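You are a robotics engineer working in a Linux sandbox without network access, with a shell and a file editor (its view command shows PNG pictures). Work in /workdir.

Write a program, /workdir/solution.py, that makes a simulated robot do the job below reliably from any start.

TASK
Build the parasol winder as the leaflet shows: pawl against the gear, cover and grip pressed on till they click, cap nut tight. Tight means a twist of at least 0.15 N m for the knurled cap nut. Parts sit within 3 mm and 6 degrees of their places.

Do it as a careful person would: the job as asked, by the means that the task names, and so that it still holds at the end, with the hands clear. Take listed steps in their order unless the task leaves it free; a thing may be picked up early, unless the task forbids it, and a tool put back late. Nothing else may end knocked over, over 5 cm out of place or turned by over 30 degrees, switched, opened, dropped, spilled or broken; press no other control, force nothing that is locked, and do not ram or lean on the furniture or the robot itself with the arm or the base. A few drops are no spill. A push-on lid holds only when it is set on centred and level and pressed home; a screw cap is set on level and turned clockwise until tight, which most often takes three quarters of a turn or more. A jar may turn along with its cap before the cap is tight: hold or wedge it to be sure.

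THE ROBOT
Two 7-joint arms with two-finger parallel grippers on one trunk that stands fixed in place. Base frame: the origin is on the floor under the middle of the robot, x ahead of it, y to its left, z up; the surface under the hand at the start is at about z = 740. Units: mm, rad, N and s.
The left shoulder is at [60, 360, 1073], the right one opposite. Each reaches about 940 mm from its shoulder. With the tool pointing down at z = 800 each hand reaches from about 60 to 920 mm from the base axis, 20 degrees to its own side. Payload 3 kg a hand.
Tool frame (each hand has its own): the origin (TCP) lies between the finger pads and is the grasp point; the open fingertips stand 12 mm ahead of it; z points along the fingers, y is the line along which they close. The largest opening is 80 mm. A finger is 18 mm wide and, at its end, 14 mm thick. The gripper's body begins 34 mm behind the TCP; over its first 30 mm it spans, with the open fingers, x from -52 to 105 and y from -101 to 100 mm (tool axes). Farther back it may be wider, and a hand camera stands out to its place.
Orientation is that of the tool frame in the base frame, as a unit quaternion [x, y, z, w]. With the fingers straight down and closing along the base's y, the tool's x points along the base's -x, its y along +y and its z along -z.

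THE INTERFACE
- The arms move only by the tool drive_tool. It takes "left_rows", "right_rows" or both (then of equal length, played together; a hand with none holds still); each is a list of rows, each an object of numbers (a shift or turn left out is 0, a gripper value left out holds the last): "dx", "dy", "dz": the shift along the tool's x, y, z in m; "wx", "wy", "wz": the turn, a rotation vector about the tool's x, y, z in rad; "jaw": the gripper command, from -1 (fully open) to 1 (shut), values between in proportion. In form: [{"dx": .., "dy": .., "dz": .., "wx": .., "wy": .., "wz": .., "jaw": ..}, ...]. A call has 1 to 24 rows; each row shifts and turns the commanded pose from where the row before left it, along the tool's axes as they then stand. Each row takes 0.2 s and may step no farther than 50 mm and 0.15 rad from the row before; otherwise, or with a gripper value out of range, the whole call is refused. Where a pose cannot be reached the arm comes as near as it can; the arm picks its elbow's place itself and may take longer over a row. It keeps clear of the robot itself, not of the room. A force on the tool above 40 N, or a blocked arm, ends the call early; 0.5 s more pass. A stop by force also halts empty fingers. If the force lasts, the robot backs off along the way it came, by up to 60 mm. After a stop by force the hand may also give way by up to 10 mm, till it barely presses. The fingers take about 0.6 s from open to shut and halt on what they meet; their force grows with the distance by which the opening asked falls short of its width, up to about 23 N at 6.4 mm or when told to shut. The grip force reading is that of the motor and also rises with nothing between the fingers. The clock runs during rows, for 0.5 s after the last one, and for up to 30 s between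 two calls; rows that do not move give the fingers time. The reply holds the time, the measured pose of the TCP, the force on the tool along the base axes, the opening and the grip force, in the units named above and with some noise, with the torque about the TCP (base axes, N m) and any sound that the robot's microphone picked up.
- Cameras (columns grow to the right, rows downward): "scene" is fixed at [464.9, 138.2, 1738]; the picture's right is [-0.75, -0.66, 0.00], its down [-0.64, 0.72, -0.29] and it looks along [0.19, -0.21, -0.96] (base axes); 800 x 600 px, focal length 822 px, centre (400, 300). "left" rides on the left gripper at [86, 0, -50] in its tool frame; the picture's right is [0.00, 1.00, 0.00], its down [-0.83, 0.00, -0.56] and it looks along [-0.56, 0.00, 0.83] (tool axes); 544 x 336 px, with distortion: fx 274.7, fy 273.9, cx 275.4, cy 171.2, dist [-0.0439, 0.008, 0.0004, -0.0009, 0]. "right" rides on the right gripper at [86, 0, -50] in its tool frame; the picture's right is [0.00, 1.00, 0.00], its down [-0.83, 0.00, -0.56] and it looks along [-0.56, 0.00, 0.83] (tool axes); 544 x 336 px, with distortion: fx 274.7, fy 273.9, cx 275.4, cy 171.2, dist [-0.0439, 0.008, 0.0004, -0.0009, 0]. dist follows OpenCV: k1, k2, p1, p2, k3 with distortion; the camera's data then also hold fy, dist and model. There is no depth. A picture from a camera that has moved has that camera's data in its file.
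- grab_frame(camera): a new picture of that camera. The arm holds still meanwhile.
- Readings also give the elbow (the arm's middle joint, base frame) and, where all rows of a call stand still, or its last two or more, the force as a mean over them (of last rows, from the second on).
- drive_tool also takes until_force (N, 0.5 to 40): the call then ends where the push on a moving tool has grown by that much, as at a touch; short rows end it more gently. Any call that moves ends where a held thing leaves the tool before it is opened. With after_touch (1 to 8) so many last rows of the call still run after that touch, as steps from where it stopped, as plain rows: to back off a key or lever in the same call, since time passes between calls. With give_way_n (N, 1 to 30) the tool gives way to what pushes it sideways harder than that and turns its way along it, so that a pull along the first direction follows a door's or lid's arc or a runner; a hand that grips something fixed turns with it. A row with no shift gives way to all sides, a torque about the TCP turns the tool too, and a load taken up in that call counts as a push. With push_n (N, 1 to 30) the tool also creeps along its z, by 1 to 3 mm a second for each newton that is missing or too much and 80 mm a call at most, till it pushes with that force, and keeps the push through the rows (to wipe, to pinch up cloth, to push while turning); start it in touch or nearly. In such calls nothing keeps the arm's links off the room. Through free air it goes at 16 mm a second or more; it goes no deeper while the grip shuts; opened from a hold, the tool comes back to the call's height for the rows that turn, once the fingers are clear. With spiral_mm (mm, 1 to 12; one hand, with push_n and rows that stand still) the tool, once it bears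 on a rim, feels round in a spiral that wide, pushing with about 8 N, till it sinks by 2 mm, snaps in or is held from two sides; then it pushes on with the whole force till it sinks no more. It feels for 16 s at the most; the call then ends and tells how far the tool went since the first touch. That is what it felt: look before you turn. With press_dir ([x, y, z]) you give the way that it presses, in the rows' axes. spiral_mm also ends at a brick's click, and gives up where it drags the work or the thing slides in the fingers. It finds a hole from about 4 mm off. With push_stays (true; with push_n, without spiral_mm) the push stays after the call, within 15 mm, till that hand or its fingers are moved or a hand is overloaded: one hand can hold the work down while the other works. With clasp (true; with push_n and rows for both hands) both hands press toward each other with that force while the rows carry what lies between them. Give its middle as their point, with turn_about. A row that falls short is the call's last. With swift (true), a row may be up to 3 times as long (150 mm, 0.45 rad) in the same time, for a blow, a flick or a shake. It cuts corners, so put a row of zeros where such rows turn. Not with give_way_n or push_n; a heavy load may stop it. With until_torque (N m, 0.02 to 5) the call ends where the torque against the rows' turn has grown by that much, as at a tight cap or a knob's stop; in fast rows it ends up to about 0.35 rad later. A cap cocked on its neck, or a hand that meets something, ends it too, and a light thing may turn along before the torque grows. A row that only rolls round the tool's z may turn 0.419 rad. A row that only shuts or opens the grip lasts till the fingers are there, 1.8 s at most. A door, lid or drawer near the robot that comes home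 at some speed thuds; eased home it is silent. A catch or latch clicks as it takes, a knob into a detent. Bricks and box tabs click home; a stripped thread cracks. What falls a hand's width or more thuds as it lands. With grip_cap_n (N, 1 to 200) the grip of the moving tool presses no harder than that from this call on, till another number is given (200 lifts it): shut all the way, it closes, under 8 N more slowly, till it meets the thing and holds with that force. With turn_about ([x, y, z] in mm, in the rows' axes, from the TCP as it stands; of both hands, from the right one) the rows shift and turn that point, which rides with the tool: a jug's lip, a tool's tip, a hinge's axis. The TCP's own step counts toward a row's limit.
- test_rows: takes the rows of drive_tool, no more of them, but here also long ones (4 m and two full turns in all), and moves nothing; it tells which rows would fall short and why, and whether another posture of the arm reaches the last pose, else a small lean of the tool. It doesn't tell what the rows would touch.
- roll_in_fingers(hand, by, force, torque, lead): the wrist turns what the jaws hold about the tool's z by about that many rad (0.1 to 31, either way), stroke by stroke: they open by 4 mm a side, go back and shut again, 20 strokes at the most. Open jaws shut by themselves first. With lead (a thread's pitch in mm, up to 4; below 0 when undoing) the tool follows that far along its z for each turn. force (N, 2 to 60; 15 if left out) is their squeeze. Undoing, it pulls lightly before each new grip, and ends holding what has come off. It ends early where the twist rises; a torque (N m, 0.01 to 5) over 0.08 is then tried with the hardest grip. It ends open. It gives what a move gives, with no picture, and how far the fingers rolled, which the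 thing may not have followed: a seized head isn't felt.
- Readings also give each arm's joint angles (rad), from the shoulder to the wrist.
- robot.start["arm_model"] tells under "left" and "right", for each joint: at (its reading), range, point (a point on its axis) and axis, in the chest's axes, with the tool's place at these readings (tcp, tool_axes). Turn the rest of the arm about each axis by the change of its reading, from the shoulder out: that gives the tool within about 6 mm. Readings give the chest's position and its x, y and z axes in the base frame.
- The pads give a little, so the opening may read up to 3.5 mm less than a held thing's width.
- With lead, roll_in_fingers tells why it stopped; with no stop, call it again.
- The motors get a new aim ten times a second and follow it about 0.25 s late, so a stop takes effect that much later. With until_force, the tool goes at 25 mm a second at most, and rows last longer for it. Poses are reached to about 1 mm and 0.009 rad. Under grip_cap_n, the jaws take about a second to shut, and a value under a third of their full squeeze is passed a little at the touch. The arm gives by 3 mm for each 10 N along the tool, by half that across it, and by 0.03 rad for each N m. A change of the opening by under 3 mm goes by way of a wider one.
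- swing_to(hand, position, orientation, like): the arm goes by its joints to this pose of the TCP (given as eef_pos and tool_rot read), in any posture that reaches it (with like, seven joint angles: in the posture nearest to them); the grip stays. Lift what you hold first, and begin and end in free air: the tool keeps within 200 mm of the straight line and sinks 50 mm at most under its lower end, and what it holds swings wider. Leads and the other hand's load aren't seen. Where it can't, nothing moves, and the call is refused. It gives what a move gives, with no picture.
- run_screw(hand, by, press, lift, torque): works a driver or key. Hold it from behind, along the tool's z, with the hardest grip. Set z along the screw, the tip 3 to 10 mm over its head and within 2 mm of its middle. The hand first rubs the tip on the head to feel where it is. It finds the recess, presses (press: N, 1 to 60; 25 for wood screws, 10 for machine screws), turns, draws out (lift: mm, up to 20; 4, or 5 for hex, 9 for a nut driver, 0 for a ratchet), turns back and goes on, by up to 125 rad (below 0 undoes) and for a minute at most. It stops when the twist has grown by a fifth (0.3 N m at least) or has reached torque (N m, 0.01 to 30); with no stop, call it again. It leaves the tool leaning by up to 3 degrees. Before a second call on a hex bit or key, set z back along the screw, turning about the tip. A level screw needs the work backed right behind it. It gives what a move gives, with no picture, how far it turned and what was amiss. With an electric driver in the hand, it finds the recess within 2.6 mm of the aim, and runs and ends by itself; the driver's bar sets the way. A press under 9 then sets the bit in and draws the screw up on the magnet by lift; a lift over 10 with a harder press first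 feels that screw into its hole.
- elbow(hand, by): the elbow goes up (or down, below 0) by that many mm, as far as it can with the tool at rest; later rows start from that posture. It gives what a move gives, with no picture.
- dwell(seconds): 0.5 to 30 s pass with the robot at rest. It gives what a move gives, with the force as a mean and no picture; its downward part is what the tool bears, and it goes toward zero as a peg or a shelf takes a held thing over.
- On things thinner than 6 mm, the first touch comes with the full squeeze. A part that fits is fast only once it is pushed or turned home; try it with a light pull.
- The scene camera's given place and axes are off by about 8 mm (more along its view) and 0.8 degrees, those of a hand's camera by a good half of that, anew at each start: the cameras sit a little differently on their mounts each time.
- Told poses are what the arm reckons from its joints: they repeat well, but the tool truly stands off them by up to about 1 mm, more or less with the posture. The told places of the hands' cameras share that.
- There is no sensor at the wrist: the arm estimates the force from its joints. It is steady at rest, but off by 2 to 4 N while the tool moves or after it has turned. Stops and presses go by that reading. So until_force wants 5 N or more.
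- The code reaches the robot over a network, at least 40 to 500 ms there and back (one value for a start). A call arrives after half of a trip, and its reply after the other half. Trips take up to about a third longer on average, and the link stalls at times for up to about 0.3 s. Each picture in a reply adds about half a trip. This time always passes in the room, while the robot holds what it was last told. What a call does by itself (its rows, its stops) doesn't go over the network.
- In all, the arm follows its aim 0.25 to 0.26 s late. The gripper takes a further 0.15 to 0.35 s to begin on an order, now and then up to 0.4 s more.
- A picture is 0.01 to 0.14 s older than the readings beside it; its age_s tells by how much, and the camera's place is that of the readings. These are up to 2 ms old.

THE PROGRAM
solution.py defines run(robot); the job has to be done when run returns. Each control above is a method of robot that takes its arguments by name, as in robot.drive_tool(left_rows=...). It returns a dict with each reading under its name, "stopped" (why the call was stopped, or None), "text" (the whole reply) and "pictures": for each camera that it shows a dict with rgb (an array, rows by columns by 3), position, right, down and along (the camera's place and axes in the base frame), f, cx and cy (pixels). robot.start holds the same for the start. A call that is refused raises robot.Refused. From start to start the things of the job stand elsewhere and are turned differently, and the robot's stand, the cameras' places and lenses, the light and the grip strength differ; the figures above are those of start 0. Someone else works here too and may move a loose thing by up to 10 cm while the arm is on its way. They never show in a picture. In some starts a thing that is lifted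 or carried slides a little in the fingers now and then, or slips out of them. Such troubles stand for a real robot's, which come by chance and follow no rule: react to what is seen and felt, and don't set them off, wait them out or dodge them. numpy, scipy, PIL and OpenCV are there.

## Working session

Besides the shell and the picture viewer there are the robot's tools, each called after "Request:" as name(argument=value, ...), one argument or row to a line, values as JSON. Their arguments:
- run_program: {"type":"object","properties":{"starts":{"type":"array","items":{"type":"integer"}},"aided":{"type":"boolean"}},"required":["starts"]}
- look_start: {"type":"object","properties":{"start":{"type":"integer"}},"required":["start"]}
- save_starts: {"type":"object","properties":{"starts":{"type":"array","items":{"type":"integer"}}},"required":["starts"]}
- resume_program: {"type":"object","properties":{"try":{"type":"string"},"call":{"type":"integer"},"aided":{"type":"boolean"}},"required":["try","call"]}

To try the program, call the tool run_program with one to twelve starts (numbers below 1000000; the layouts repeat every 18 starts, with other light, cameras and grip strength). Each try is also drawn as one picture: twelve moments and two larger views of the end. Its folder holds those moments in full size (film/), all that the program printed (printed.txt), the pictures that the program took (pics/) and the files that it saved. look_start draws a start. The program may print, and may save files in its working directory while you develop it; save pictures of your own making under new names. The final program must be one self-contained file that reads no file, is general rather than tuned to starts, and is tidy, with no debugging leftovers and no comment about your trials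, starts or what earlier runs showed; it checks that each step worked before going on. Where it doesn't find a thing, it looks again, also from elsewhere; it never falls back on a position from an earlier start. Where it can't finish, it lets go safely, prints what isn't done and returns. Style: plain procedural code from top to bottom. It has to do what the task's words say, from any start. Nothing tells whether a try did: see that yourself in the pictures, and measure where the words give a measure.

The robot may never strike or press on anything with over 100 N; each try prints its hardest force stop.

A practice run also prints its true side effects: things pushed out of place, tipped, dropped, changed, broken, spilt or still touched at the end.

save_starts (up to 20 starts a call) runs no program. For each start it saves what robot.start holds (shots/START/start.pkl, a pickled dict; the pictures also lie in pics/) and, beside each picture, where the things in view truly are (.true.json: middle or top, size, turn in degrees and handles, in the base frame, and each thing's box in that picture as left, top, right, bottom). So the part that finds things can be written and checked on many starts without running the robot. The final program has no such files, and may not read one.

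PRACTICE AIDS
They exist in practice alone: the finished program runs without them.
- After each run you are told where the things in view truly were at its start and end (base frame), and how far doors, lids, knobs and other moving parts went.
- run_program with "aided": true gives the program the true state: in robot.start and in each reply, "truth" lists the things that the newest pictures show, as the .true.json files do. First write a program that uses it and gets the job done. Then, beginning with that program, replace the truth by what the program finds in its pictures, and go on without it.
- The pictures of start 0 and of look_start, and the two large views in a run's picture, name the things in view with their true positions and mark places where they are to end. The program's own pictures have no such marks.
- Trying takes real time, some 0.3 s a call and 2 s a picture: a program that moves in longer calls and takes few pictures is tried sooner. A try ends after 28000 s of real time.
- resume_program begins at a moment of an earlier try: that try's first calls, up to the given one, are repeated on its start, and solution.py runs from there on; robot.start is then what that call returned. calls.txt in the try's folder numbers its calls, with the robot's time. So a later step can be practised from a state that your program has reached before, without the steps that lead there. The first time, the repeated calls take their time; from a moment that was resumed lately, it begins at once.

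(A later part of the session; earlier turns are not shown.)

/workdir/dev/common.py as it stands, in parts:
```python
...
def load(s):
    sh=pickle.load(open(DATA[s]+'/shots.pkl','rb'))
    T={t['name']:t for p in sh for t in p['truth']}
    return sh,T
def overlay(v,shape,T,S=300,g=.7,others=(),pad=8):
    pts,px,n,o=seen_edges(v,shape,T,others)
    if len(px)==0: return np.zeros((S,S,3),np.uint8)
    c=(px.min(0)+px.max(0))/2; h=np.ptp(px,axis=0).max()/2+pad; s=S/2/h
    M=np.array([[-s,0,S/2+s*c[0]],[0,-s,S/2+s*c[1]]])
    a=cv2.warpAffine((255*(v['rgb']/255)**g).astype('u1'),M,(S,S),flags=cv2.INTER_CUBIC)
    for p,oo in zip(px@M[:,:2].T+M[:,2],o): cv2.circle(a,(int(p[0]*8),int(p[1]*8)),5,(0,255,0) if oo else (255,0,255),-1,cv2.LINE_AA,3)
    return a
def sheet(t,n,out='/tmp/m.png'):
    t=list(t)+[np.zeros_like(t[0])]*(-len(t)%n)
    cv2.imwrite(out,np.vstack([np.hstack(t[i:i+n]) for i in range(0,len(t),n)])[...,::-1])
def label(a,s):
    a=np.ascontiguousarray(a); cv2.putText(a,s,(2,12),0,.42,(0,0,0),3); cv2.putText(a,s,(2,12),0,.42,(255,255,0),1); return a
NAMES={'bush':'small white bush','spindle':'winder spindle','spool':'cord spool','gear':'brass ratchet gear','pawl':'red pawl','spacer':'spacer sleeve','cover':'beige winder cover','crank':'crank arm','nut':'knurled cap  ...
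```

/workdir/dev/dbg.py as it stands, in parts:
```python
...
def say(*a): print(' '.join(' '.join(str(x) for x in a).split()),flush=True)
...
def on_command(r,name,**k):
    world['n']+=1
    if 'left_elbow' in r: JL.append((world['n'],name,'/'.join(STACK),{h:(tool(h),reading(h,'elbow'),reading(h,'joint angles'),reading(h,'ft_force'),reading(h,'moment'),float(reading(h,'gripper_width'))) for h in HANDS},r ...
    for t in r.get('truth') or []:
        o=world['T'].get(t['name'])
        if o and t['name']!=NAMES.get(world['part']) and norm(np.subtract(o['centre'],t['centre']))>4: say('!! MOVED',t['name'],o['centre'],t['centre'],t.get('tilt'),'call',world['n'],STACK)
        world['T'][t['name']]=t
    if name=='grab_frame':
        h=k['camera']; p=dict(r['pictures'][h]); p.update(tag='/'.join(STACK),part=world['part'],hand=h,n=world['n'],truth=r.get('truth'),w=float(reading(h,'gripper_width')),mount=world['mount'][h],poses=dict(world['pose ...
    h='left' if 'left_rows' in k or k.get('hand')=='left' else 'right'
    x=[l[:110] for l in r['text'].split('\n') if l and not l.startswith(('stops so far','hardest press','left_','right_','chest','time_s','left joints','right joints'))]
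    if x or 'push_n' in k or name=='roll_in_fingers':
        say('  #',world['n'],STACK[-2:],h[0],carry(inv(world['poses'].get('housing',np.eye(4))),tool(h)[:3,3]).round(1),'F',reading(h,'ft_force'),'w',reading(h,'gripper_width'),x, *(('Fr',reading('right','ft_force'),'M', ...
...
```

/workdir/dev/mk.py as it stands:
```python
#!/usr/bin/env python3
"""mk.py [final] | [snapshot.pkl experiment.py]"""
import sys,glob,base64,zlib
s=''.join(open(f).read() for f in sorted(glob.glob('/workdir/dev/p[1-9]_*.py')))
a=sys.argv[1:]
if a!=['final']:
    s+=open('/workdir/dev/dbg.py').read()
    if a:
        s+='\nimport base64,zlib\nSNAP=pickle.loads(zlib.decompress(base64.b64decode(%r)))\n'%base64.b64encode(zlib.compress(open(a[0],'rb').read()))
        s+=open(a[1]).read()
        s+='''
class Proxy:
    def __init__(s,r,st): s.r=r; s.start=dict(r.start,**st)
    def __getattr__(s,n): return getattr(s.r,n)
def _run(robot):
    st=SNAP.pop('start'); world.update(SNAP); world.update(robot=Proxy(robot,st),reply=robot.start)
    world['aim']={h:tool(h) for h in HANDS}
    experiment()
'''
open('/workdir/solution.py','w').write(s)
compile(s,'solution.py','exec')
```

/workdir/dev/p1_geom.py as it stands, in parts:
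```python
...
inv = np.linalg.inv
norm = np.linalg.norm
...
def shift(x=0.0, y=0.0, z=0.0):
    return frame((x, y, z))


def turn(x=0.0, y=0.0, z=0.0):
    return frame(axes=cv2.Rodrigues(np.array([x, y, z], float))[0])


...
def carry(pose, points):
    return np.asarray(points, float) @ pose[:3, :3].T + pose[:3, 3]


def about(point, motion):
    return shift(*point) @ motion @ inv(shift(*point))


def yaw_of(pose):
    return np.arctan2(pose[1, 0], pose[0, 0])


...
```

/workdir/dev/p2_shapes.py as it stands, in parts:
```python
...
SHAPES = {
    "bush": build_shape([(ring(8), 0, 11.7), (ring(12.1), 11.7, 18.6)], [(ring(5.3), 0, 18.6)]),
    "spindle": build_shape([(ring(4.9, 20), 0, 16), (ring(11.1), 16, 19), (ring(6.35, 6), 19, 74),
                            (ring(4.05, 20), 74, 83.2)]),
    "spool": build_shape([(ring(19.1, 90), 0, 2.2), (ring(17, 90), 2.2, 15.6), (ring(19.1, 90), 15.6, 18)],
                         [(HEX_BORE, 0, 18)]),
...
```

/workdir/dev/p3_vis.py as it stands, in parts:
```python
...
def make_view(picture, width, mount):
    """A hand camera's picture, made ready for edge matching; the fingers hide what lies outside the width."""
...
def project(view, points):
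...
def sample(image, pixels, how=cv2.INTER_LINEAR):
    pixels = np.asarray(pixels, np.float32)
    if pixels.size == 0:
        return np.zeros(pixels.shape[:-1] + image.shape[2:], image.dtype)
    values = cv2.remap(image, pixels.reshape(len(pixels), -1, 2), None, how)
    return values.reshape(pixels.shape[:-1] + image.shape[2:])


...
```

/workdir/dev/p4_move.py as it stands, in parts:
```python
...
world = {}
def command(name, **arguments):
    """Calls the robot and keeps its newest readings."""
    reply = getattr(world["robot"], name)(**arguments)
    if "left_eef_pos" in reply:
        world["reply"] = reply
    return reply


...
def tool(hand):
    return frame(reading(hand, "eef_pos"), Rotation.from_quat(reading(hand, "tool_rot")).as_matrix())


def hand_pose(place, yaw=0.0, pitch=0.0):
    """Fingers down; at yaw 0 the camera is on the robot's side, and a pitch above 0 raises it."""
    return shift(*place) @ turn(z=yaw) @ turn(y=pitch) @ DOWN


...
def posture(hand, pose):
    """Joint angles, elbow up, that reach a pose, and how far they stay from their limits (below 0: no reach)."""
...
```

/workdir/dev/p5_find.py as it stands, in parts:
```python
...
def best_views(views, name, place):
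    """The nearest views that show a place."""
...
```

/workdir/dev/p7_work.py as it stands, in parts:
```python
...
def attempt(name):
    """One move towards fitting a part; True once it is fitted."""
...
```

View /tmp/m.png

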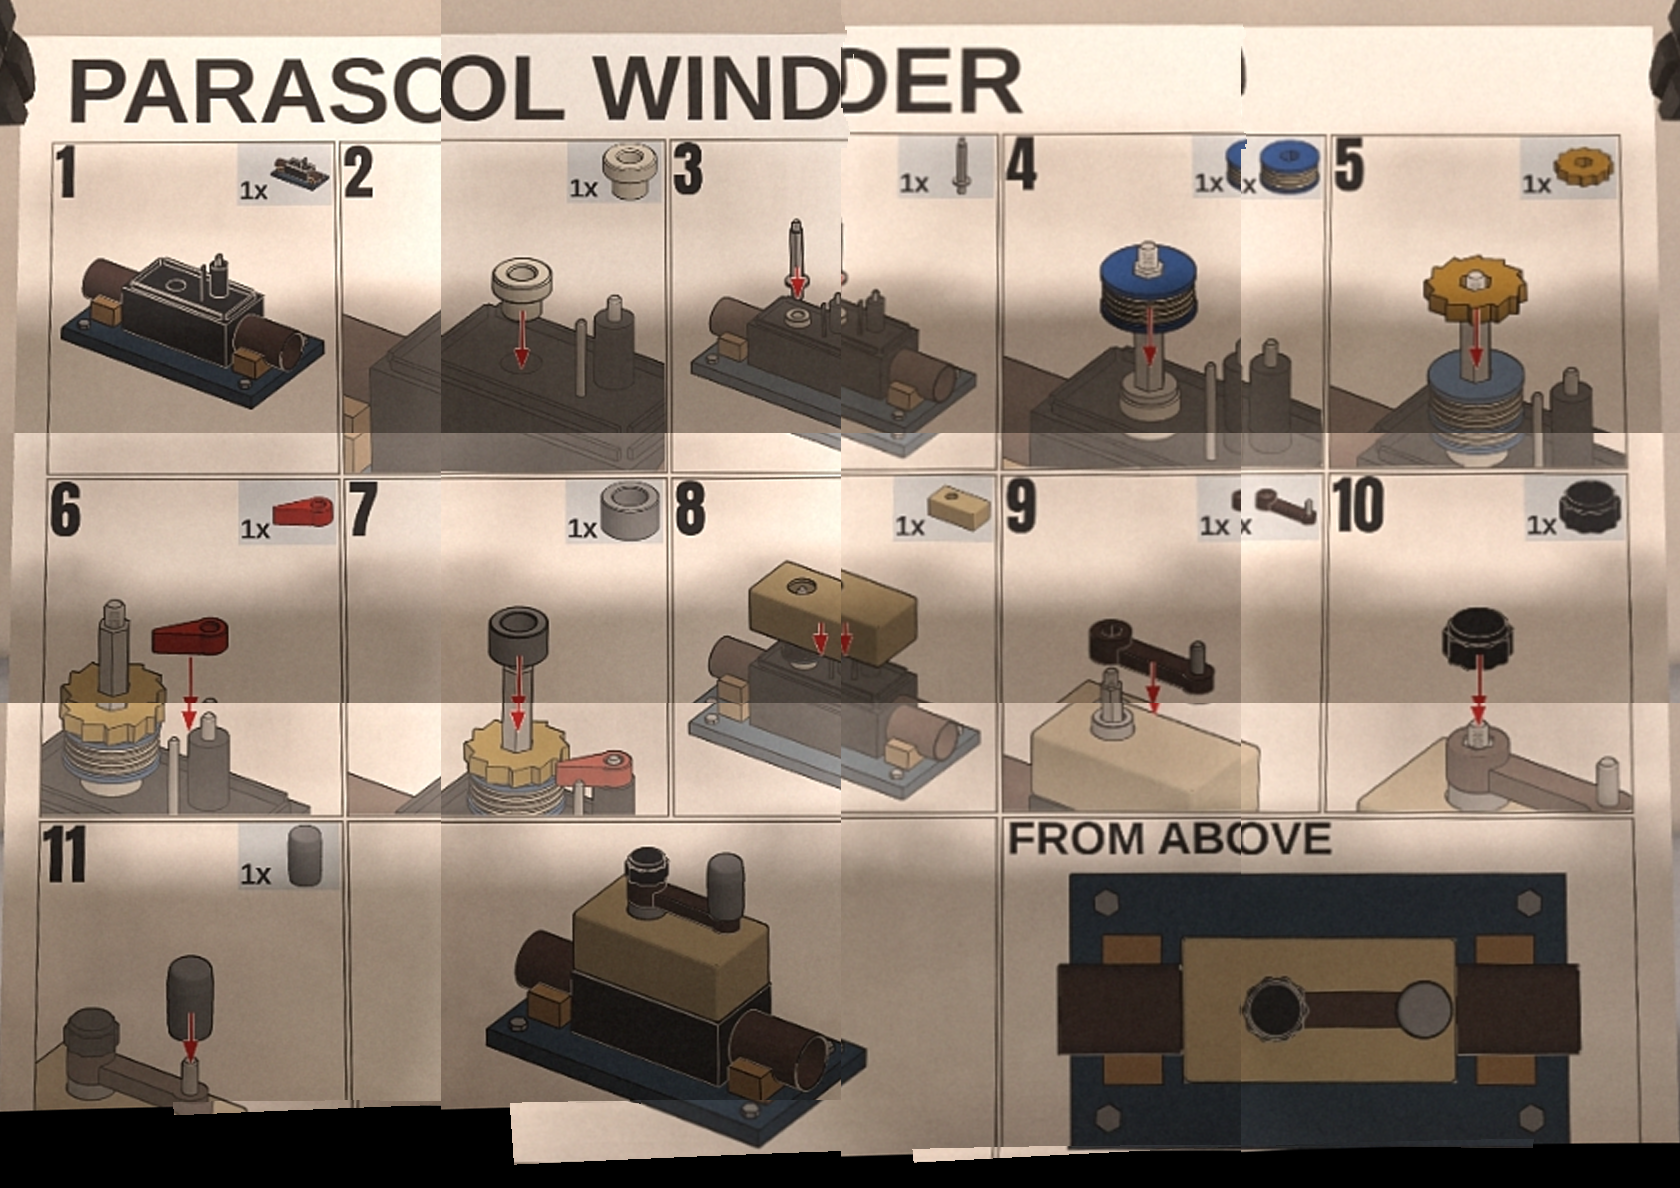

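```bash
cd /workdir/dev; cat > lf.py <<'E'
exec(open('common.py').read())
from scipy import optimize
sh=pickle.load(open('../runs/010_start12/shots.pkl','rb'))
W=pickle.load(open('../runs/009_start12/w83.pkl','rb'))
Lf=W['poses']['leaflet']
V={p['uv']:dict(make_view(p,p['w'],p['mount']),raw=np.asarray(p['rgb'])) for p in sh}
def rect(uv,L,u0,u1,v0,v1,S,key='raw'):
    u,v=np.meshgrid(np.arange(u0,u1,1/S),np.arange(v1,v0,-1/S))
    return sample(V[uv][key],project(V[uv],carry(L,np.dstack([u,v,0*u]))),cv2.INTER_CUBIC)
def hp(a):
    a=np.log(a.mean(2).astype('f4')+20); return cv2.GaussianBlur(a,(0,0),1.5)-cv2.GaussianBlur(a,(0,0),8)
def pose(x): return Lf@about((0,150,0),turn(x[1]/100,x[2]/100))@shift(z=x[0])
def cost(x):
    L=pose(x);c=0
    for v in (95,160,230):
        for a,b in((-150,-50),(50,150)):
            A,B=[hp(rect((k,v),L,a+20,b-20,v-30,v+30,2,'rgb')) for k in(a,b)]
            c-=np.corrcoef(A.ravel(),B.ravel())[0,1]
    return c
if __name__=='__main__':
    z=min(np.arange(-20,5.),key=lambda z:cost((z,0,0)))
    r=optimize.minimize(cost,(z,0.1,0.1),method='Nelder-Mead',options={'initial_simplex':np.array([z,0,0])+np.vstack([np.zeros(3),np.eye(3)])});print(r.x,r.fun)
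    L=pose(r.x); pickle.dump(L,open('/tmp/L.pkl','wb'))
    a=rect((-150,95),L,-208,-138,95,165,10); b=rect((-50,95),L,-108,-38,95,165,10)
    cv2.imwrite('/tmp/m.png',np.hstack([a,b])[...,::-1])
E
python3 lf.py
```

```text
[-6.98 -5.11 -0.77] -5.834905567263441
```

View /tmp/m.png

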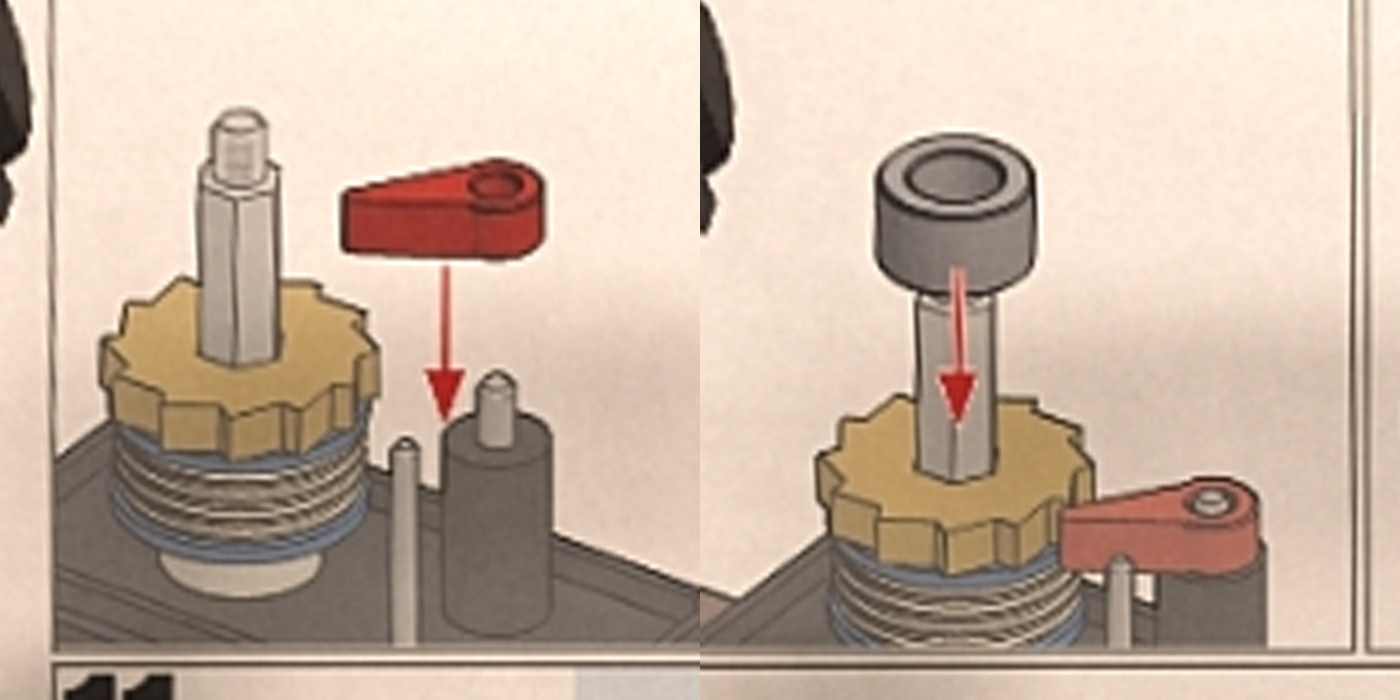

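```bash
cd /workdir; cat > dev/x2.py <<'E'
def experiment():
    attempt('spacer')
    try: attempt('spacer')
    except RuntimeError as e: say(e)
    r=command('elbow',hand='left',by=300)
    world['aim']['left']=tool('left')
    P=hand_pose((600,250,1000)); r=command('swing_to',hand='left',position=P[:3,3].tolist(),orientation=Rotation.from_matrix(P[:3,:3]).as_quat().tolist(),like=posture('left',P)[0].tolist())
    say(posture('left',P), world['robot'].start['arm_model']['left'])
E
cat > dev/jl.py <<'E'
exec(open('/workdir/dev/common.py').read())
J=pickle.load(open(f'/workdir/runs/{sys.argv[1]}/joints.pkl','rb')); h=sys.argv[2]; last=0
for n,name,st,d,t in J:
    P,e,q=d[h][:3]
    if norm(q-last)>float(sys.argv[3]): print(n,name[:5],st[-22:],P[:3,3].round(),'el',e.round(),q); last=q
E
dev/mk.py runs/009_start2/w252.pkl dev/x2.py
```

```text
(no output)
```

Request:
resume_program(
  try="009_start2",
  call=252,
  aided=true,
)

```text
start 2: the program ran to its end; ended at 619 s after 59 calls; force stops 0; side effects: none; picture: runs/011_start2/film.png
truly, at the start (base frame, mm): small white bush middle [713.0, 289.0, 749.0], turned -120.0 degrees; winder spindle middle [841.0, 31.0, 793.0], turned 101.0 degrees; cord spool middle [725.0, 211.0, 760.0], turned 124.0 degrees; brass ratchet gear middle [665.0, -275.0, 755.0], turned 90.0 degrees; spacer sleeve middle [610.0, -47.0, 751.0], turned 93.0 degrees; crank arm middle [840.0, -32.0, 765.0], turned -38.0 degrees; red pawl middle [798.0, -243.0, 755.0], turned -55.0 degrees; beige winder cover middle [851.0, 191.0, 772.0], turned -80.0 degrees; knurled cap nut middle [717.0, -219.0, 759.0], turned -150.0 degrees; grey crank grip middle [836.0, -309.0, 770.0], turned 178.0 degrees; winder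 housing middle [710.0, -30.0, 798.0], turned -90.0 degrees; winder job board middle [745.0, -30.0, 755.0], turned -90.0 degrees
truly, at the end (base frame, mm): small white bush middle [710.0, -12.0, 805.0], turned -154.0 degrees; winder spindle middle [711.0, -11.0, 840.0], turned -148.0 degrees; cord spool middle [711.0, -12.0, 827.0], turned 94.0 degrees; brass ratchet gear middle [711.0, -11.0, 840.0], turned 93.0 degrees; spacer sleeve middle [711.0, -12.0, 851.0], turned 175.0 degrees; crank arm middle [840.0, -32.0, 765.0], turned -38.0 degrees; red pawl middle [717.0, -44.0, 840.0], turned 122.0 degrees; beige winder cover middle [851.0, 191.0, 772.0], turned -80.0 degrees; knurled cap nut middle [717.0, -219.0, 759.0], turned -150.0 degrees; grey crank grip middle [836.0, -309.0, 770.0], turned 178.0 degrees; winder housing middle [710.0, -30.0, 798.0], turned -90.0 degrees; winder job board middle [745.0, -30.0, 755.0], turned -90.0 degrees; winder leaflet middle [1016.0, -54.0, 873.0], turned -90.0 degrees
```

```bash
cd /workdir; dev/show 011_start2 | cut -c1-1200 | grep -v END; python3 dev/jl.py 011_start2 left 0.1
```

```text
== spacer call 252 t 490.9
search spacer 0.46 [ 17.4 -99.2 0.5] yaw 2.3 lean [ 2.3 -86.9] <spacer 17,-100 z-16 y183 t90>
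pick spacer left z 18.0 pitch 0.7 yaws -178.0 -91.0 open 11
picked [-0. -0.5 1.1] [-0.3 0. 0.1] w 21.4 ag 0.42
== spacer call 276 t 547.5
search spacer 0.52 [ -33. -185.5 -3.7] yaw 92.1 lean [ 0. -0.] <spacer -34,-185 z-11 y314 t0>
pick spacer right z 16.0 pitch 0.0 yaws 84.0 37.0 open 14
picked [ 0.1 0.2 -0.3] [ 0. -0. -0.] w 21.8 ag 0.61
inhand [-2.5 0.1 -1. ] [-0. -0.3 0. ] ag 0.52 [-20.3 1. 142.6] yaw 45.2 lean [ 0. -0.2] <spacer -20,0 z142 y266 t0>
CHECK spacer 0.4 [-18.1 0.6 93.4] yaw 44.8 lean [ 0.3 -1. ] ag 0.64 <spacer -18,1 z93 y265 t0> [-18.5 0.8 121.6] yaw -116.9 lean [0.2 0.2] <spindle -19,1 z47 y302 t0>
# 310 [] l [-448.8 -309.3 249.6] F [-2.4 3.6 1.1] w 28.4 [left hand out of reach, approached as far as the arm can: row 1]
(array([0.2 , 0.09, 0. , 2.15, 0. , 0.9 , 0.2 ]), np.float64(0.8879215280832402)) {at: [0.0946, 0.05253, -0.02304, 2.08462, 0.00157, 1.00444, 0.07156], range: [[-2.86234, 2.86234], [-1.72788, 1.72788], [-2.86234, 2.86234], [0.10472, 3.03687], [-2.86234, 2.86234], [-0.57596, 3.12414], [-3.64774, 2.07694]], point: [[60.0, 360.0, 0.0], [60.0, 360.0, 0.0], [76.5, 358.4, 315.6], [158.7, 352.5, 311.2], [526.1, 326.3, 174.8], [526.1, 326.3, 174.8], [613.8, 320.1, 67.8]], axis: [[0.0, 0.0, -1.0], [0.0945, 0.9955, 0.0], [-0.0523, 0.005, -0.9986], [0.0717, 0.9974, 0.0012], [-0.8418, 0.0598, 0.5365], [0.0708, 0.9975, -0.0001], [0.0, 0.0001, 1.0]], slides: [False, False, False, False, False, False, False], tcp: [613.8, 320.0, -32.2], tool_axes: [[-1.0, -0.0007, 0.0], [-0.0007, 1.0, -0.0001], [0.0, -0.0001, -1.0]]}
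253 drive attempt/locate/travel [ 400.  420. 1001.] el [ -33.  361. 1386.] [-0.08 -0.54 -0.1   2.79 -0.07  0.9  -0.12]
261 drive attempt/pick_up/travel [558.  50. 957.] el [ 182.  305. 1371.] [ 0.21  0.17  0.35  2.28 -1.45  0.43 -0.62]
262 drive attempt/pick_up/travel [599. -47. 803.] el [ 295.  226. 1256.] [ 0.42  0.73  0.32  1.88 -1.95  0.74 -0.78]
265 drive attempt/pick_up [599. -46. 757.] el [ 309.  214. 1226.] [ 0.45  0.84  0.3   1.83 -2.02  0.77 -0.71]
270 drive attempt/pick_up/rise [599. -46. 945.] el [ 238.  261. 1328.] [ 0.35  0.43  0.39  1.99 -1.69  0.68 -1.05]
271 drive ttempt/put_down/travel [523.   4. 833.] el [ 301.  349. 1293.] [-0.19  0.63  0.76  2.23 -0.22  0.27 -0.95]
272 drive ttempt/put_down/travel [523.   4. 777.] el [ 327.  334. 1260.] [-0.09  0.74  0.63  2.19 -0.27  0.18 -0.94]
276 drive t/put_down/let_go/rise [524.   5. 945.] el [ 240.  370. 1345.] [-0.47  0.42  1.08  2.24 -0.06  0.48 -1.01]
277 drive attempt/locate/travel [ 400.  420. 1001.] el [  16.  172. 1336.] [-1.01 -0.78  0.85  2.75  0.65  1.07 -0.68]
310 elbow  [ 400.  420. 1001.] el [ -20.  290. 1382.] [-0.48 -0.56  0.32  2.79  0.21  0.91 -0.34]
311 swing  [ 600.  250. 1000.] el [ 169.  341. 1380.] [ 0.07  0.09  0.13  2.15 -0.02  0.9   0.21]
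```

```bash
cd /workdir/dev; python3 - <<'E'
exec(open('common.py').read())
T=[]
for s in (2,11):
    st=pickle.load(open(f'../shots/{s}/start.pkl','rb')); p=st['pictures']['scene']
    v=make_view(p,80,np.eye(4))
    a=cv2.imread(sorted(glob.glob(f'../runs/009_start{s}/film/*'))[-1])[...,::-1].copy(); print(a.shape)
    a=cv2.resize(a,(800,600))
    for y in range(-700,801,100):
        for x in range(300,1100,100):
            q=project(v,np.array([x,y,740.])); cv2.circle(a,tuple(int(k) for k in q),2,(255,0,0),-1)
            if x==700: cv2.putText(a,str(y),tuple(int(k) for k in q),0,.4,(255,255,0))
    T.append(a)
sheet(T,2)
for s in range(18):
    t=json.load(open(glob.glob(f'../shots/{s}/pics/*scene.true.json')[0])); t=t if isinstance(t,list) else t.get('things',t)
    print(s,[(x['name'],x.get('centre')) for x in t if x['name'] not in NAMES.values() and 'board' not in x['name']])
E
```

```text
(400, 640, 3)
(400, 640, 3)
0 [('winder housing', [660.0, -30.0, 798.0])]
1 [('winder housing', [610.0, -30.0, 798.0])]
2 [('winder housing', [710.0, -30.0, 798.0])]
3 [('winder housing', [610.0, 20.0, 798.0])]
4 [('winder housing', [610.0, 70.0, 798.0])]
5 [('winder housing', [660.0, -30.0, 798.0])]
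6 [('winder housing', [610.0, 20.0, 798.0])]
7 [('winder housing', [660.0, 20.0, 798.0])]
8 [('winder housing', [660.0, -80.0, 798.0])]
9 [('winder housing', [610.0, 20.0, 798.0])]
10 [('winder housing', [610.0, 20.0, 798.0]), ('winder leaflet', [905.0, -39.0, 873.0])]
11 [('winder housing', [610.0, 70.0, 798.0])]
12 [('winder housing', [610.0, -30.0, 798.0])]
13 [('winder housing', [610.0, 20.0, 798.0])]
14 [('winder housing', [610.0, 20.0, 798.0])]
15 [('winder housing', [610.0, -30.0, 798.0])]
16 [('winder housing', [610.0, -30.0, 798.0]), ('winder leaflet', [924.0, -40.0, 873.0])]
17 [('winder housing', [610.0, -80.0, 798.0]), ('winder leaflet', [920.0, -171.0, 873.0])]
```

```bash
cd /workdir/dev; python3 - <<'E'
exec(open('common.py').read())
T=[]
for s in (2,8,11,17):
    st=pickle.load(open(f'../shots/{s}/start.pkl','rb')); p=st['pictures']['scene']
    v=make_view(p,80,np.eye(4))
    y,x=np.meshgrid(np.arange(800,-800,-2.),np.arange(1100,200,-2.))
    a=sample(np.asarray(p['rgb']),project(v,np.dstack([x,y,0*x+740]))).copy()
    for y in range(-700,701,100):
        cv2.line(a,(400-y//2,0),(400-y//2,450),(255,0,0),1) if abs(y)>=400 else 0; cv2.putText(a,str(y),(400-y//2,440),0,.4,(255,255,0))
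    T.append(label(a,str(s)))
sheet(T,2)
E
```

```text
(no output)
```

View /tmp/m.png

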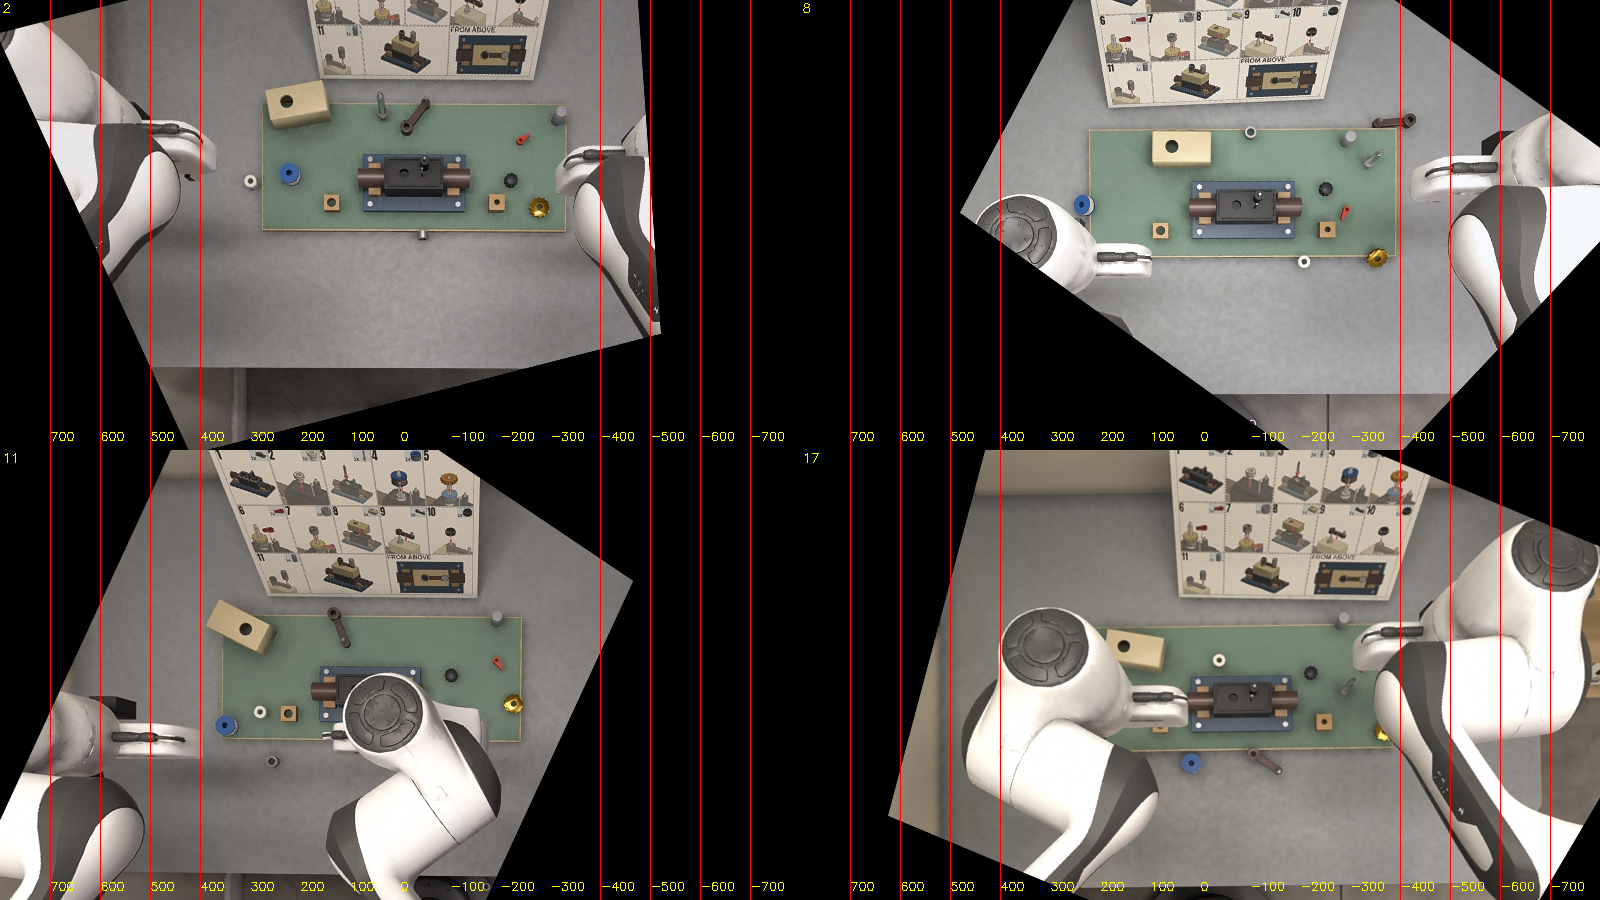

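```bash
cd /workdir/dev; cat t4.py why.py; ls ../runs/009_start5/w* ../runs/009_start13/w*; for s in 5 13; do ../dev/show ../runs/../009_start$s 2>/dev/null; done; cd ..; for s in 2 5 11 12 13; do dev/show 009_start$s | grep 'detect spacer\|detect grip\|detect spindle'; done; dev/show 009_start12 | grep -v 'nut <\|roll_in\|fingers rolled' | grep 'Trying\|MOVED\|==\|thud' | cut -c1-200
```

```text
exec(open('dev/common.py').read())
P={**pickle.load(open('dev/partsA.pkl','rb')),**pickle.load(open('dev/partsB.pkl','rb'))}
class R: pass
def setup(s):
    T={}
    for f in glob.glob(f'shots/{s}/pics/*.true.json')+glob.glob(f'shots/{s+18}/pics/*.true.json'):
        j=json.load(open(f))
        for t in (j if isinstance(j,list) else [v for v in j.values() if isinstance(v,list) and v and isinstance(v[0],dict)][0] if any(isinstance(v,list) and v and isinstance(v[0],dict) for v in j.values()) else []): T.setdefault(t['name'],t)
    r=R(); r.start=pickle.load(open(f'shots/{s}/start.pkl','rb')); world.update(robot=r,done=[])
    H=shift(*T['winder housing']['centre'][:2],751.3)@turn(z=-np.pi/2); world['poses']={n:H for n in FIXED}
    l=T.get('winder leaflet')
    world['poses']['leaflet']=shift(*l['centre'])@turn(z=np.radians(l['yaw']))@shift(0,-100,-132)@turn(x=LEAFLET_SLOPE) if l else H@shift(0,200,-10)@turn(x=LEAFLET_SLOPE)
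    for n in ORDER:
        t=T[NAMES[n]]; c=np.array(t['centre'],float); z=H[2,3]-10.6*(c[2]-SHAPES[n]['middle'][2]<745)
        world['poses'][n]=P[s][n] if s in P else set_down(n,turn(z=np.radians(t['yaw'])),c,z)
    return H
if __name__=='__main__':
  for s in map(int,sys.argv[1:]):
    H=setup(s); o=[]; t0=time.time()
    for n in ORDER:
        seat,entry,free=SEATS[n]
        pl=plan_fitting(n)
        if pl is None:
            pl=plan_setting_down(n)
            if pl is None: o.append(f'{n} NONE {world["poses"][n][:3,3]} {np.degrees(yaw_of(world["poses"][n])):.0f}')
            else:
                h,g,goal=pl['hand'],pl['grasp'],pl['goal']; op=pl['opening']-pl['width']; Q=world['poses'][n]
                o.append(f'STAGE {n} z{g[2,3]-12:.0f} {h[0]} p{tilt_of(g@DOWN):.1f} pick {tilt_of(Q@g@DOWN):.1f} o{op:.0f} rest{tilt_of(goal):.1f} {goal[:2,3].round()}'); world['poses'][n]=set_down(n,turn(z=yaw_of(goal)),carry(goal,SHAPES[n]['middle']),ground(goal[:3,3])); pl=plan_fitting(n)
                if pl is None: o.append('STILL NONE')
        if pl:
            h,g,goal=pl['hand'],pl['grasp'],pl['goal']; op=pl['opening']-pl['width']; Q=world['poses'][n]; k=len(outlooks(h,carry(Q,SHAPES[n]['middle']),wrist_yaw(h,Q@g)))
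            if k<2 or tilt_of(g@DOWN)>.05 or op<9 or n=='crank': o.append(f'{n[:3]} z{g[2,3]-12:.0f} {h[0]} p{tilt_of(g@DOWN):.1f} y{np.degrees(wrist_yaw(h,goal@g)):.0f} o{op:.0f}'.replace(' p0.0','').replace(' o14','')+(' VIEWS%d'%k if k<2 else ''))
        world['poses'][n]=H@seat
    print(s,' | '.join(o),round(time.time()-t0),flush=True)
def why(pose,width,but):
    boxes = np.vstack([finger_boxes(width), HAND_BODY]); o=[]
    for k in world['poses']:
        if k==but: continue
        c=carry(world['poses'][k],SHAPES[k]['edges'][:,:3]) if k!='leaflet' else carry(world["poses"]["leaflet"], grid(216, 152, 8) + (0, 148, 8))
        p=carry(inv(pose),c)[:,None]; d=norm(np.maximum(np.maximum(boxes[:, 0] - p, p - boxes[:, 1]), 0), axis=2).min(0)
        if d.min()<4: o.append(f'{k}:{np.flatnonzero(d<4)}{d.min():.1f}')
    corners = carry(pose, box_corners(boxes)); g=(corners[..., 2] - ground(corners)).min(1)
    if g.min()<.3: o.append(f'ground:{g.argmin()} {g.min():.1f}')
    return ' '.join(o)
../runs/009_start13/w117.pkl
../runs/009_start13/w150.pkl
../runs/009_start13/w184.pkl
../runs/009_start13/w217.pkl
../runs/009_start13/w253.pkl
../runs/009_start13/w266.pkl
../runs/009_start13/w272.pkl
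../runs/009_start13/w278.pkl
../runs/009_start13/w83.pkl
../runs/009_start5/w116.pkl
../runs/009_start5/w148.pkl
../runs/009_start5/w182.pkl
../runs/009_start5/w215.pkl
../runs/009_start5/w253.pkl
../runs/009_start5/w274.pkl
../runs/009_start5/w297.pkl
../runs/009_start5/w303.pkl
../runs/009_start5/w83.pkl
detect spindle [-60.4 130.5 43.3] yaw 129.2 lean [ 0.1 -0.1] [0.21, 0.12, 0.43, 0.16] <spindle -61,131 z0 y191 t0>
detect grip [279.3 125.8 18.8] yaw 90.5 lean [0. 0.] [0.2, 0.45, 0.12] <grip 279,126 z0 y268 t0>
detect spacer [ 18. -100. 1.3] yaw -176.5 lean [-3.5 86.4] [0.42, 0.19, 0.34] <spacer 17,-100 z-16 y183 t90>
detect spindle [ 224.8 -107.2 32.1] yaw 137.3 lean [-0.1 -0.1] [0.45, 0.13, 0.14, 0.16] <spindle 224,-107 z-11 y256 t0>
detect grip [256.5 76.3 18.9] yaw 91.0 lean [0.1 0. ] [0.48, 0.22, 0.23, 0.13, 0.18, 0.1] <grip 256,77 z0 y295 t0>
detect spacer [ 97.1 166.7 1.1] yaw 89.3 lean [-0.3 55.2] [0.39, 0.27, 0.22, 0.14, 0.18, 0.11] <spacer 97,170 z-13 y359 t90>
detect spindle [200.5 -52.7 41.7] yaw 101.6 lean [ 0. -0.1] [0.37, 0.11, 0.11, 0.13, 0.07] <spindle 199,-55 z0 y165 t0>
detect grip [247.5 150. 17.8] yaw 93.3 lean [-0. 0.] [0.37, 0.16, 0.1, 0.16] <grip 248,148 z0 y340 t0>
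detect spacer [-195.7 -135.4 -3.1] yaw 90.8 lean [-0. 0.] [0.47, 0.13, 0.13, 0.22, 0.12] <spacer -196,-134 z-11 y182 t0>
detect spindle [ 122.1 -131.4 32.6] yaw 156.3 lean [ 0. -0.] [0.43, 0.09, 0.19, 0.13, 0.21] <spindle 122,-131 z-11 y274 t0>
detect grip [245.1 109.4 18.5] yaw 90.7 lean [0. 0.] [0.24, 0.51, 0.17, 0.1, 0.21] <grip 245,110 z0 y180 t0>
detect spacer [-176.1 -83.3 6.5] yaw 88.3 lean [ 0. -0.] [0.49, 0.15, 0.19, 0.22, 0.21, 0.15] <spacer -175,-84 z0 y270 t0>
detect spindle [-98. 106.5 42.9] yaw 129.1 lean [ 0. -0.1] [0.09, 0.08, 0.35, 0.12, 0.14, 0.15] <spindle -99,108 z0 y188 t0>
detect grip [227.2 69.9 19. ] yaw 89.6 lean [ 0. -0.] [0.18, 0.35, 0.1, 0.04, 0.11, 0.15] <grip 227,72 z0 y257 t0>
detect spacer [-151.6 168.6 1.8] yaw 84.8 lean [ 3.6 45.5] [0.29, 0.12, 0.23, 0.1, 0.21, 0.1] <spacer -153,171 z-14 y147 t34>
detect spacer [-188. 311.4 1.1] yaw -73.9 lean [-71.8 -16. ] [0.28, 0.18, 0.21, 0.32] <spacer -153,171 z-14 y147 t34>
== bush call 83 t 136.2
== spindle call 117 t 229.5
== spool call 150 t 291.7
== gear call 183 t 353.3
== pawl call 215 t 413.8
# 231 [pick_up, rise] r [230.5 5.1 192.6] F [1.5 0.3 1.2] w 0.0 [heard: thud]
Trying again: the pawl slipped out.
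== pawl call 237 t 453.4
Trying again: the pawl was not grasped.
== pawl call 309 t 559.3
== spacer call 397 t 696.5
== cover call 430 t 760.4
== crank call 467 t 841.4
Trying again: the crank slipped out.
== crank call 489 t 883.0
== nut call 574 t 1015.7
Trying again: the left hand did not get where it should.
== nut call 581 t 1030.5
Trying again: the left hand did not get where it should.
== nut call 588 t 1042.2
# 605 [pick_up, rise] r [ 75.1 91. 193.2] F [ 0.2 -0.9 -0.7] w 0.0 [heard: thud, hardest press of base, trunk or arm so far: 42 N, stops so far: 2, the held thing left the tool; the commanded pose is 
Trying again: the nut slipped out.
== nut call 611 t 1087.4
Trying again: the left hand did not get where it should.
```

```bash
cd /workdir/dev; cat >> common.py <<'E'
class RB:
    def __init__(s,st): s.start=st
def snap(run,n):
    W=pickle.load(open(f'/workdir/runs/{run}/w{n}.pkl','rb')); world.clear(); world.update(W); world['robot']=RB(W['start'])
def shots(run):
    sh=pickle.load(open(f'/workdir/runs/{run}/shots.pkl','rb')); M={p['hand']:p['mount'] for p in sh}
    return sh
def view_of(p,hold=0): return dict(make_view(p,p['w']+8*hold,world['mount'][p['hand']]),hand=p['hand'])
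def L(P):
    P=inv(world['poses']['housing'])@P
    return f'{P[:3,3].round(1)} yaw {np.degrees(yaw_of(P)):.1f} lean {np.degrees(np.arcsin(P[:2,2].clip(-1,1))).round(1)}'
E
python3 - <<'E'
exec(open('common.py').read())
T=[]
for run in ('009_start5','009_start13'):
    snap(run,253); sh=shots(run); V=[view_of(p) for p in sh if 'survey' in p['tag']]
    P=world['poses']['spacer']; print(L(P@shift(z=7)))
    vs=best_views(V,'spacer',carry(P,(0,0,7)))[:3]+[view_of(p) for p in sh if p['n']>253 and 'locate' in p['tag']][:2]
    t=[overlay(v,SHAPES['spacer'],P,260,pad=30) for v in vs]; T+=t+[t[0]*0]*(5-len(t))
sheet(T,5)
E
```

```text
[ 97.1 166.9   1.2] yaw 89.3 lean [-0.3 55.2]
[-151.6  168.7    1.9] yaw 84.8 lean [ 3.6 45.5]
```

View /tmp/m.png

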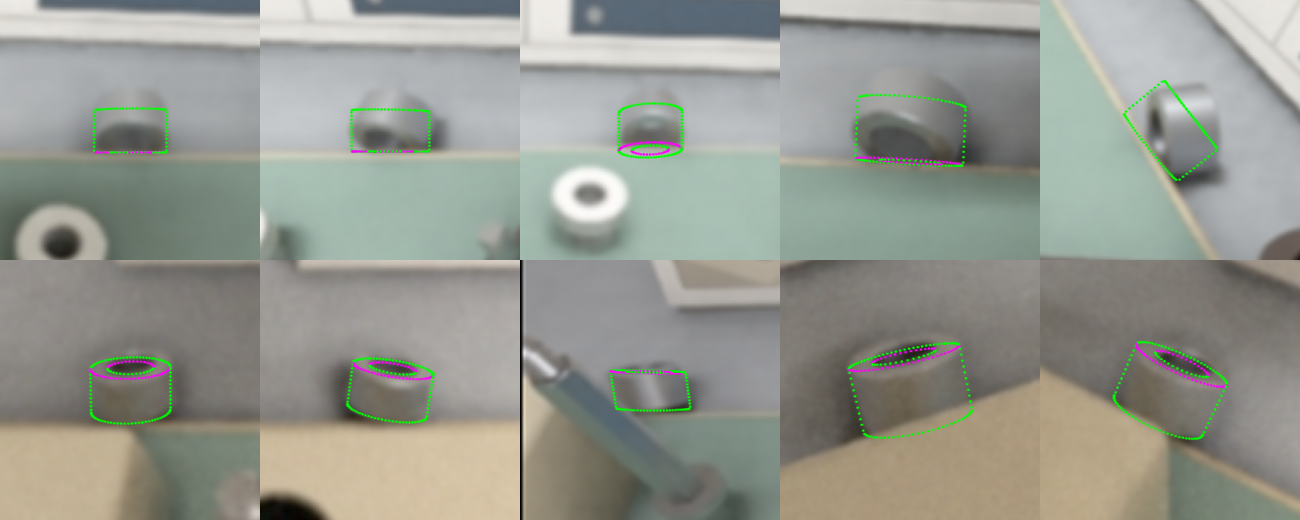

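```bash
cd /workdir; dev/show 009_start12 | sed -n '/== pawl/,/== nut/p' | cut -c1-190; dev/show 009_start12 | grep inhand | head -4 | cut -c1-100
```

```text
== pawl call 215 t 413.8
search pawl 0.62 [232.5 -3.1 4.5] yaw -78.0 lean [-0. 0.] <pawl 232,-3 z0 y282 t0>
pick pawl right z 14.0 pitch 0.0 yaws 12.0 -41.0 open 14
# 231 [pick_up, rise] r [230.5 5.1 192.6] F [1.5 0.3 1.2] w 0.0 [heard: thud]
Trying again: the pawl slipped out.
# 232 [let_go] l [-450.2 -209.7 248.1] F [-1.3 -2.7 -2.3] w 80.0 [the held thing left the tool; the commanded pose is now the measured one]
== pawl call 237 t 453.4
detect pawl [237.4 -4.4 5.7] yaw -38.3 lean [-0. -0.] [0.57] <pawl 237,-4 z0 y322 t0>
search pawl 0.51 [237.5 -3.7 4.7] yaw -38.4 lean [-0. 0.] <pawl 237,-4 z0 y322 t0>
pick pawl right z 14.0 pitch 0.0 yaws 52.0 -41.0 open 14
Trying again: the pawl was not grasped.
== pawl call 309 t 559.3
detect pawl [236.4 -55.5 5.5] yaw -56.1 lean [-0. -0.] [0.61] <pawl 236,-55 z0 y304 t0>
search pawl 0.6 [236.3 -54.8 4.7] yaw -56.3 lean [-0. 0.] <pawl 236,-55 z0 y304 t0>
pick pawl right z 14.0 pitch 0.0 yaws 34.0 -41.0 open 14
picked [ 0.1 0.2 -0.1] [-0.1 -0.1 0. ] w 12.8 ag 0.51
inhand [0.1 0.2 0.1] [0. 0.2 4. ] ag 0.29 [ 15.5 6.2 106.6] yaw -135.1 lean [0.4 0.2] <pawl 15,4 z107 y238 t1>
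# 382 [attempt, insert] r [ 20.3 12.7 102.3] F [ 2.3 1.4 -2.1] w 12.8 [TOUCH]
# 383 [insert, press] r [21.6 12.6 98.7] F [-1.6 1.2 1.2] w 13.0 [went: [-0.2, -1.3, -0.5], SANK]
CHECK pawl -0.4 [20.4 10.9 84.9] yaw -138.5 lean [ 0.2 -0.2] ag 0.59 <pawl 14,6 z85 y222 t0> [-19. -0.1 121.8] yaw 121.0 lean [ 0.1 -0.1] <spindle -19,0 z47 y299 t0> <gear -19,0 z85 y358 t0>
== spacer call 397 t 696.5
search spacer 0.59 [-175.3 -83.4 6.5] yaw 93.1 lean [-0. -0.] <spacer -175,-84 z0 y270 t0>
pick spacer left z 16.0 pitch 0.0 yaws -34.0 -82.0 open 14
picked [ 0.2 0.2 -0.3] [-0.2 0.1 -0.1] w 22.3 ag 0.56
inhand [ 0.1 -0.7 -1. ] [ 0. -0.4 -0.1] ag 0.49 [-19.1 -0.6 143.4] yaw 45.0 lean [-0.4 0. ] <spacer -20,0 z143 y229 t0>
CHECK spacer 0.2 [-19.2 0.2 93.2] yaw 44.9 lean [-0.3 -1.3] ag 0.63 <spacer -19,0 z93 y230 t0> [-19. 0. 121.7] yaw 118.9 lean [ 0. -0.1] <spindle -19,0 z47 y299 t0>
== cover call 430 t 760.4
search cover 0.48 [-261.6 108.5 21.1] yaw 177.8 lean [0.1 0.1] <cover -262,108 z0 y178 t0>
pick cover left z 46.0 pitch 0.0 yaws 88.0 -90.0 open 14
picked [0.5 0.8 0.6] [ 0. -0. -0.] w 57.8 ag 0.68
inhand [-0.4 -1. -0.3] [-0.1 0.3 -0.4] ag 0.41 [ -0.1 2.2 142.4] yaw 0.6 lean [ 0.6 -0.1] <cover -1,2 z143 y0 t0>
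# 455 [attempt, insert] l [ -4.6 -1. 101.3] F [-0.8 -2.9 -1.1] w 57.8 [heard: snap, TOUCH]
# 456 [attempt, press] l [ -4.6 -0.8 101.2] F [-8.8 2.4 24.7] w 57.8 []
CHECK cover -0.3 [-18.1 0. 55.7] yaw -0.1 lean [ 0.1 -0.3] ag 0.57 <cover -0,0 z56 y0 t0> [-18.9 -0. 121.7] yaw 118.9 lean [ 0. -0.1] <spindle -19,0 z47 y299 t0>
== crank call 467 t 841.4
search crank 0.62 [-49. 129.1 13.6] yaw -14.2 lean [-0.1 -0. ] <crank -50,129 z0 y346 t0>
pick crank left z 23.0 pitch 0.0 yaws -13.0 1.0 open 14
# 483 [pick_up, rise] l [-77.5 136.1 194.6] F [ 0.6 -0.2 -1.7] w 0.0 [the held thing left the tool; the commanded pose is now the measured one]
Trying again: the crank slipped out.
== crank call 489 t 883.0
detect crank [-77.6 136.1 13.2] yaw -14.4 lean [-0.1 -0. ] [0.58] <crank -77,136 z0 y346 t0>
search crank 0.65 [-76.2 135.7 14. ] yaw -14.6 lean [-0. -0.1] <crank -77,136 z0 y346 t0>
pick crank left z 23.0 pitch 0.0 yaws -8.0 7.0 open 14
picked [0.2 0.3 0.8] [ 0. -0. -0.] w 22.9 ag 0.63
inhand [ 0.8 -0.3 -0.6] [-0.1 0.6 0.1] ag 0.48 [ 8.7 -1.4 143. ] yaw -1.5 lean [-0. 0.8] <crank 8,-1 z142 y359 t0>
CHECK crank 0.2 [-19.3 0. 107.2] yaw -1.0 lean [2.6 0.1] ag 0.58 <crank 10,0 z104 y359 t3> [-19. -0.1 121.6] yaw 118.8 lean [-0.1 -0.2] <spindle -19,0 z47 y299 t0>
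== nut call 574 t 1015.7
inhand [-0.2 0.2 -0.6] [ 0. -0.4 2.2] ag 0.48 [-18.1 1.2 69.1] yaw 72.9 lean [-0.2 -0. ] <bush -19,1
inhand [ 0. -0.3 -0.7] [ 0.1 0.3 -0.9] ag 0.51 [-17.8 0.4 76.3] yaw 120.8 lean [-0.2 -0.2] <spindle 
inhand [ 0. -0.4 -0.1] [0. 0.1 0.1] ag 0.63 [-17.2 1.3 143.8] yaw 119.3 lean [-0.1 -0.2] <spool -17,
inhand [-0.7 -0.6 -0.5] [-0.1 0.4 -0.6] ag 0.52 [-18.5 1.5 143.5] yaw 118.8 lean [-0.4 0.1] <gear -1
```

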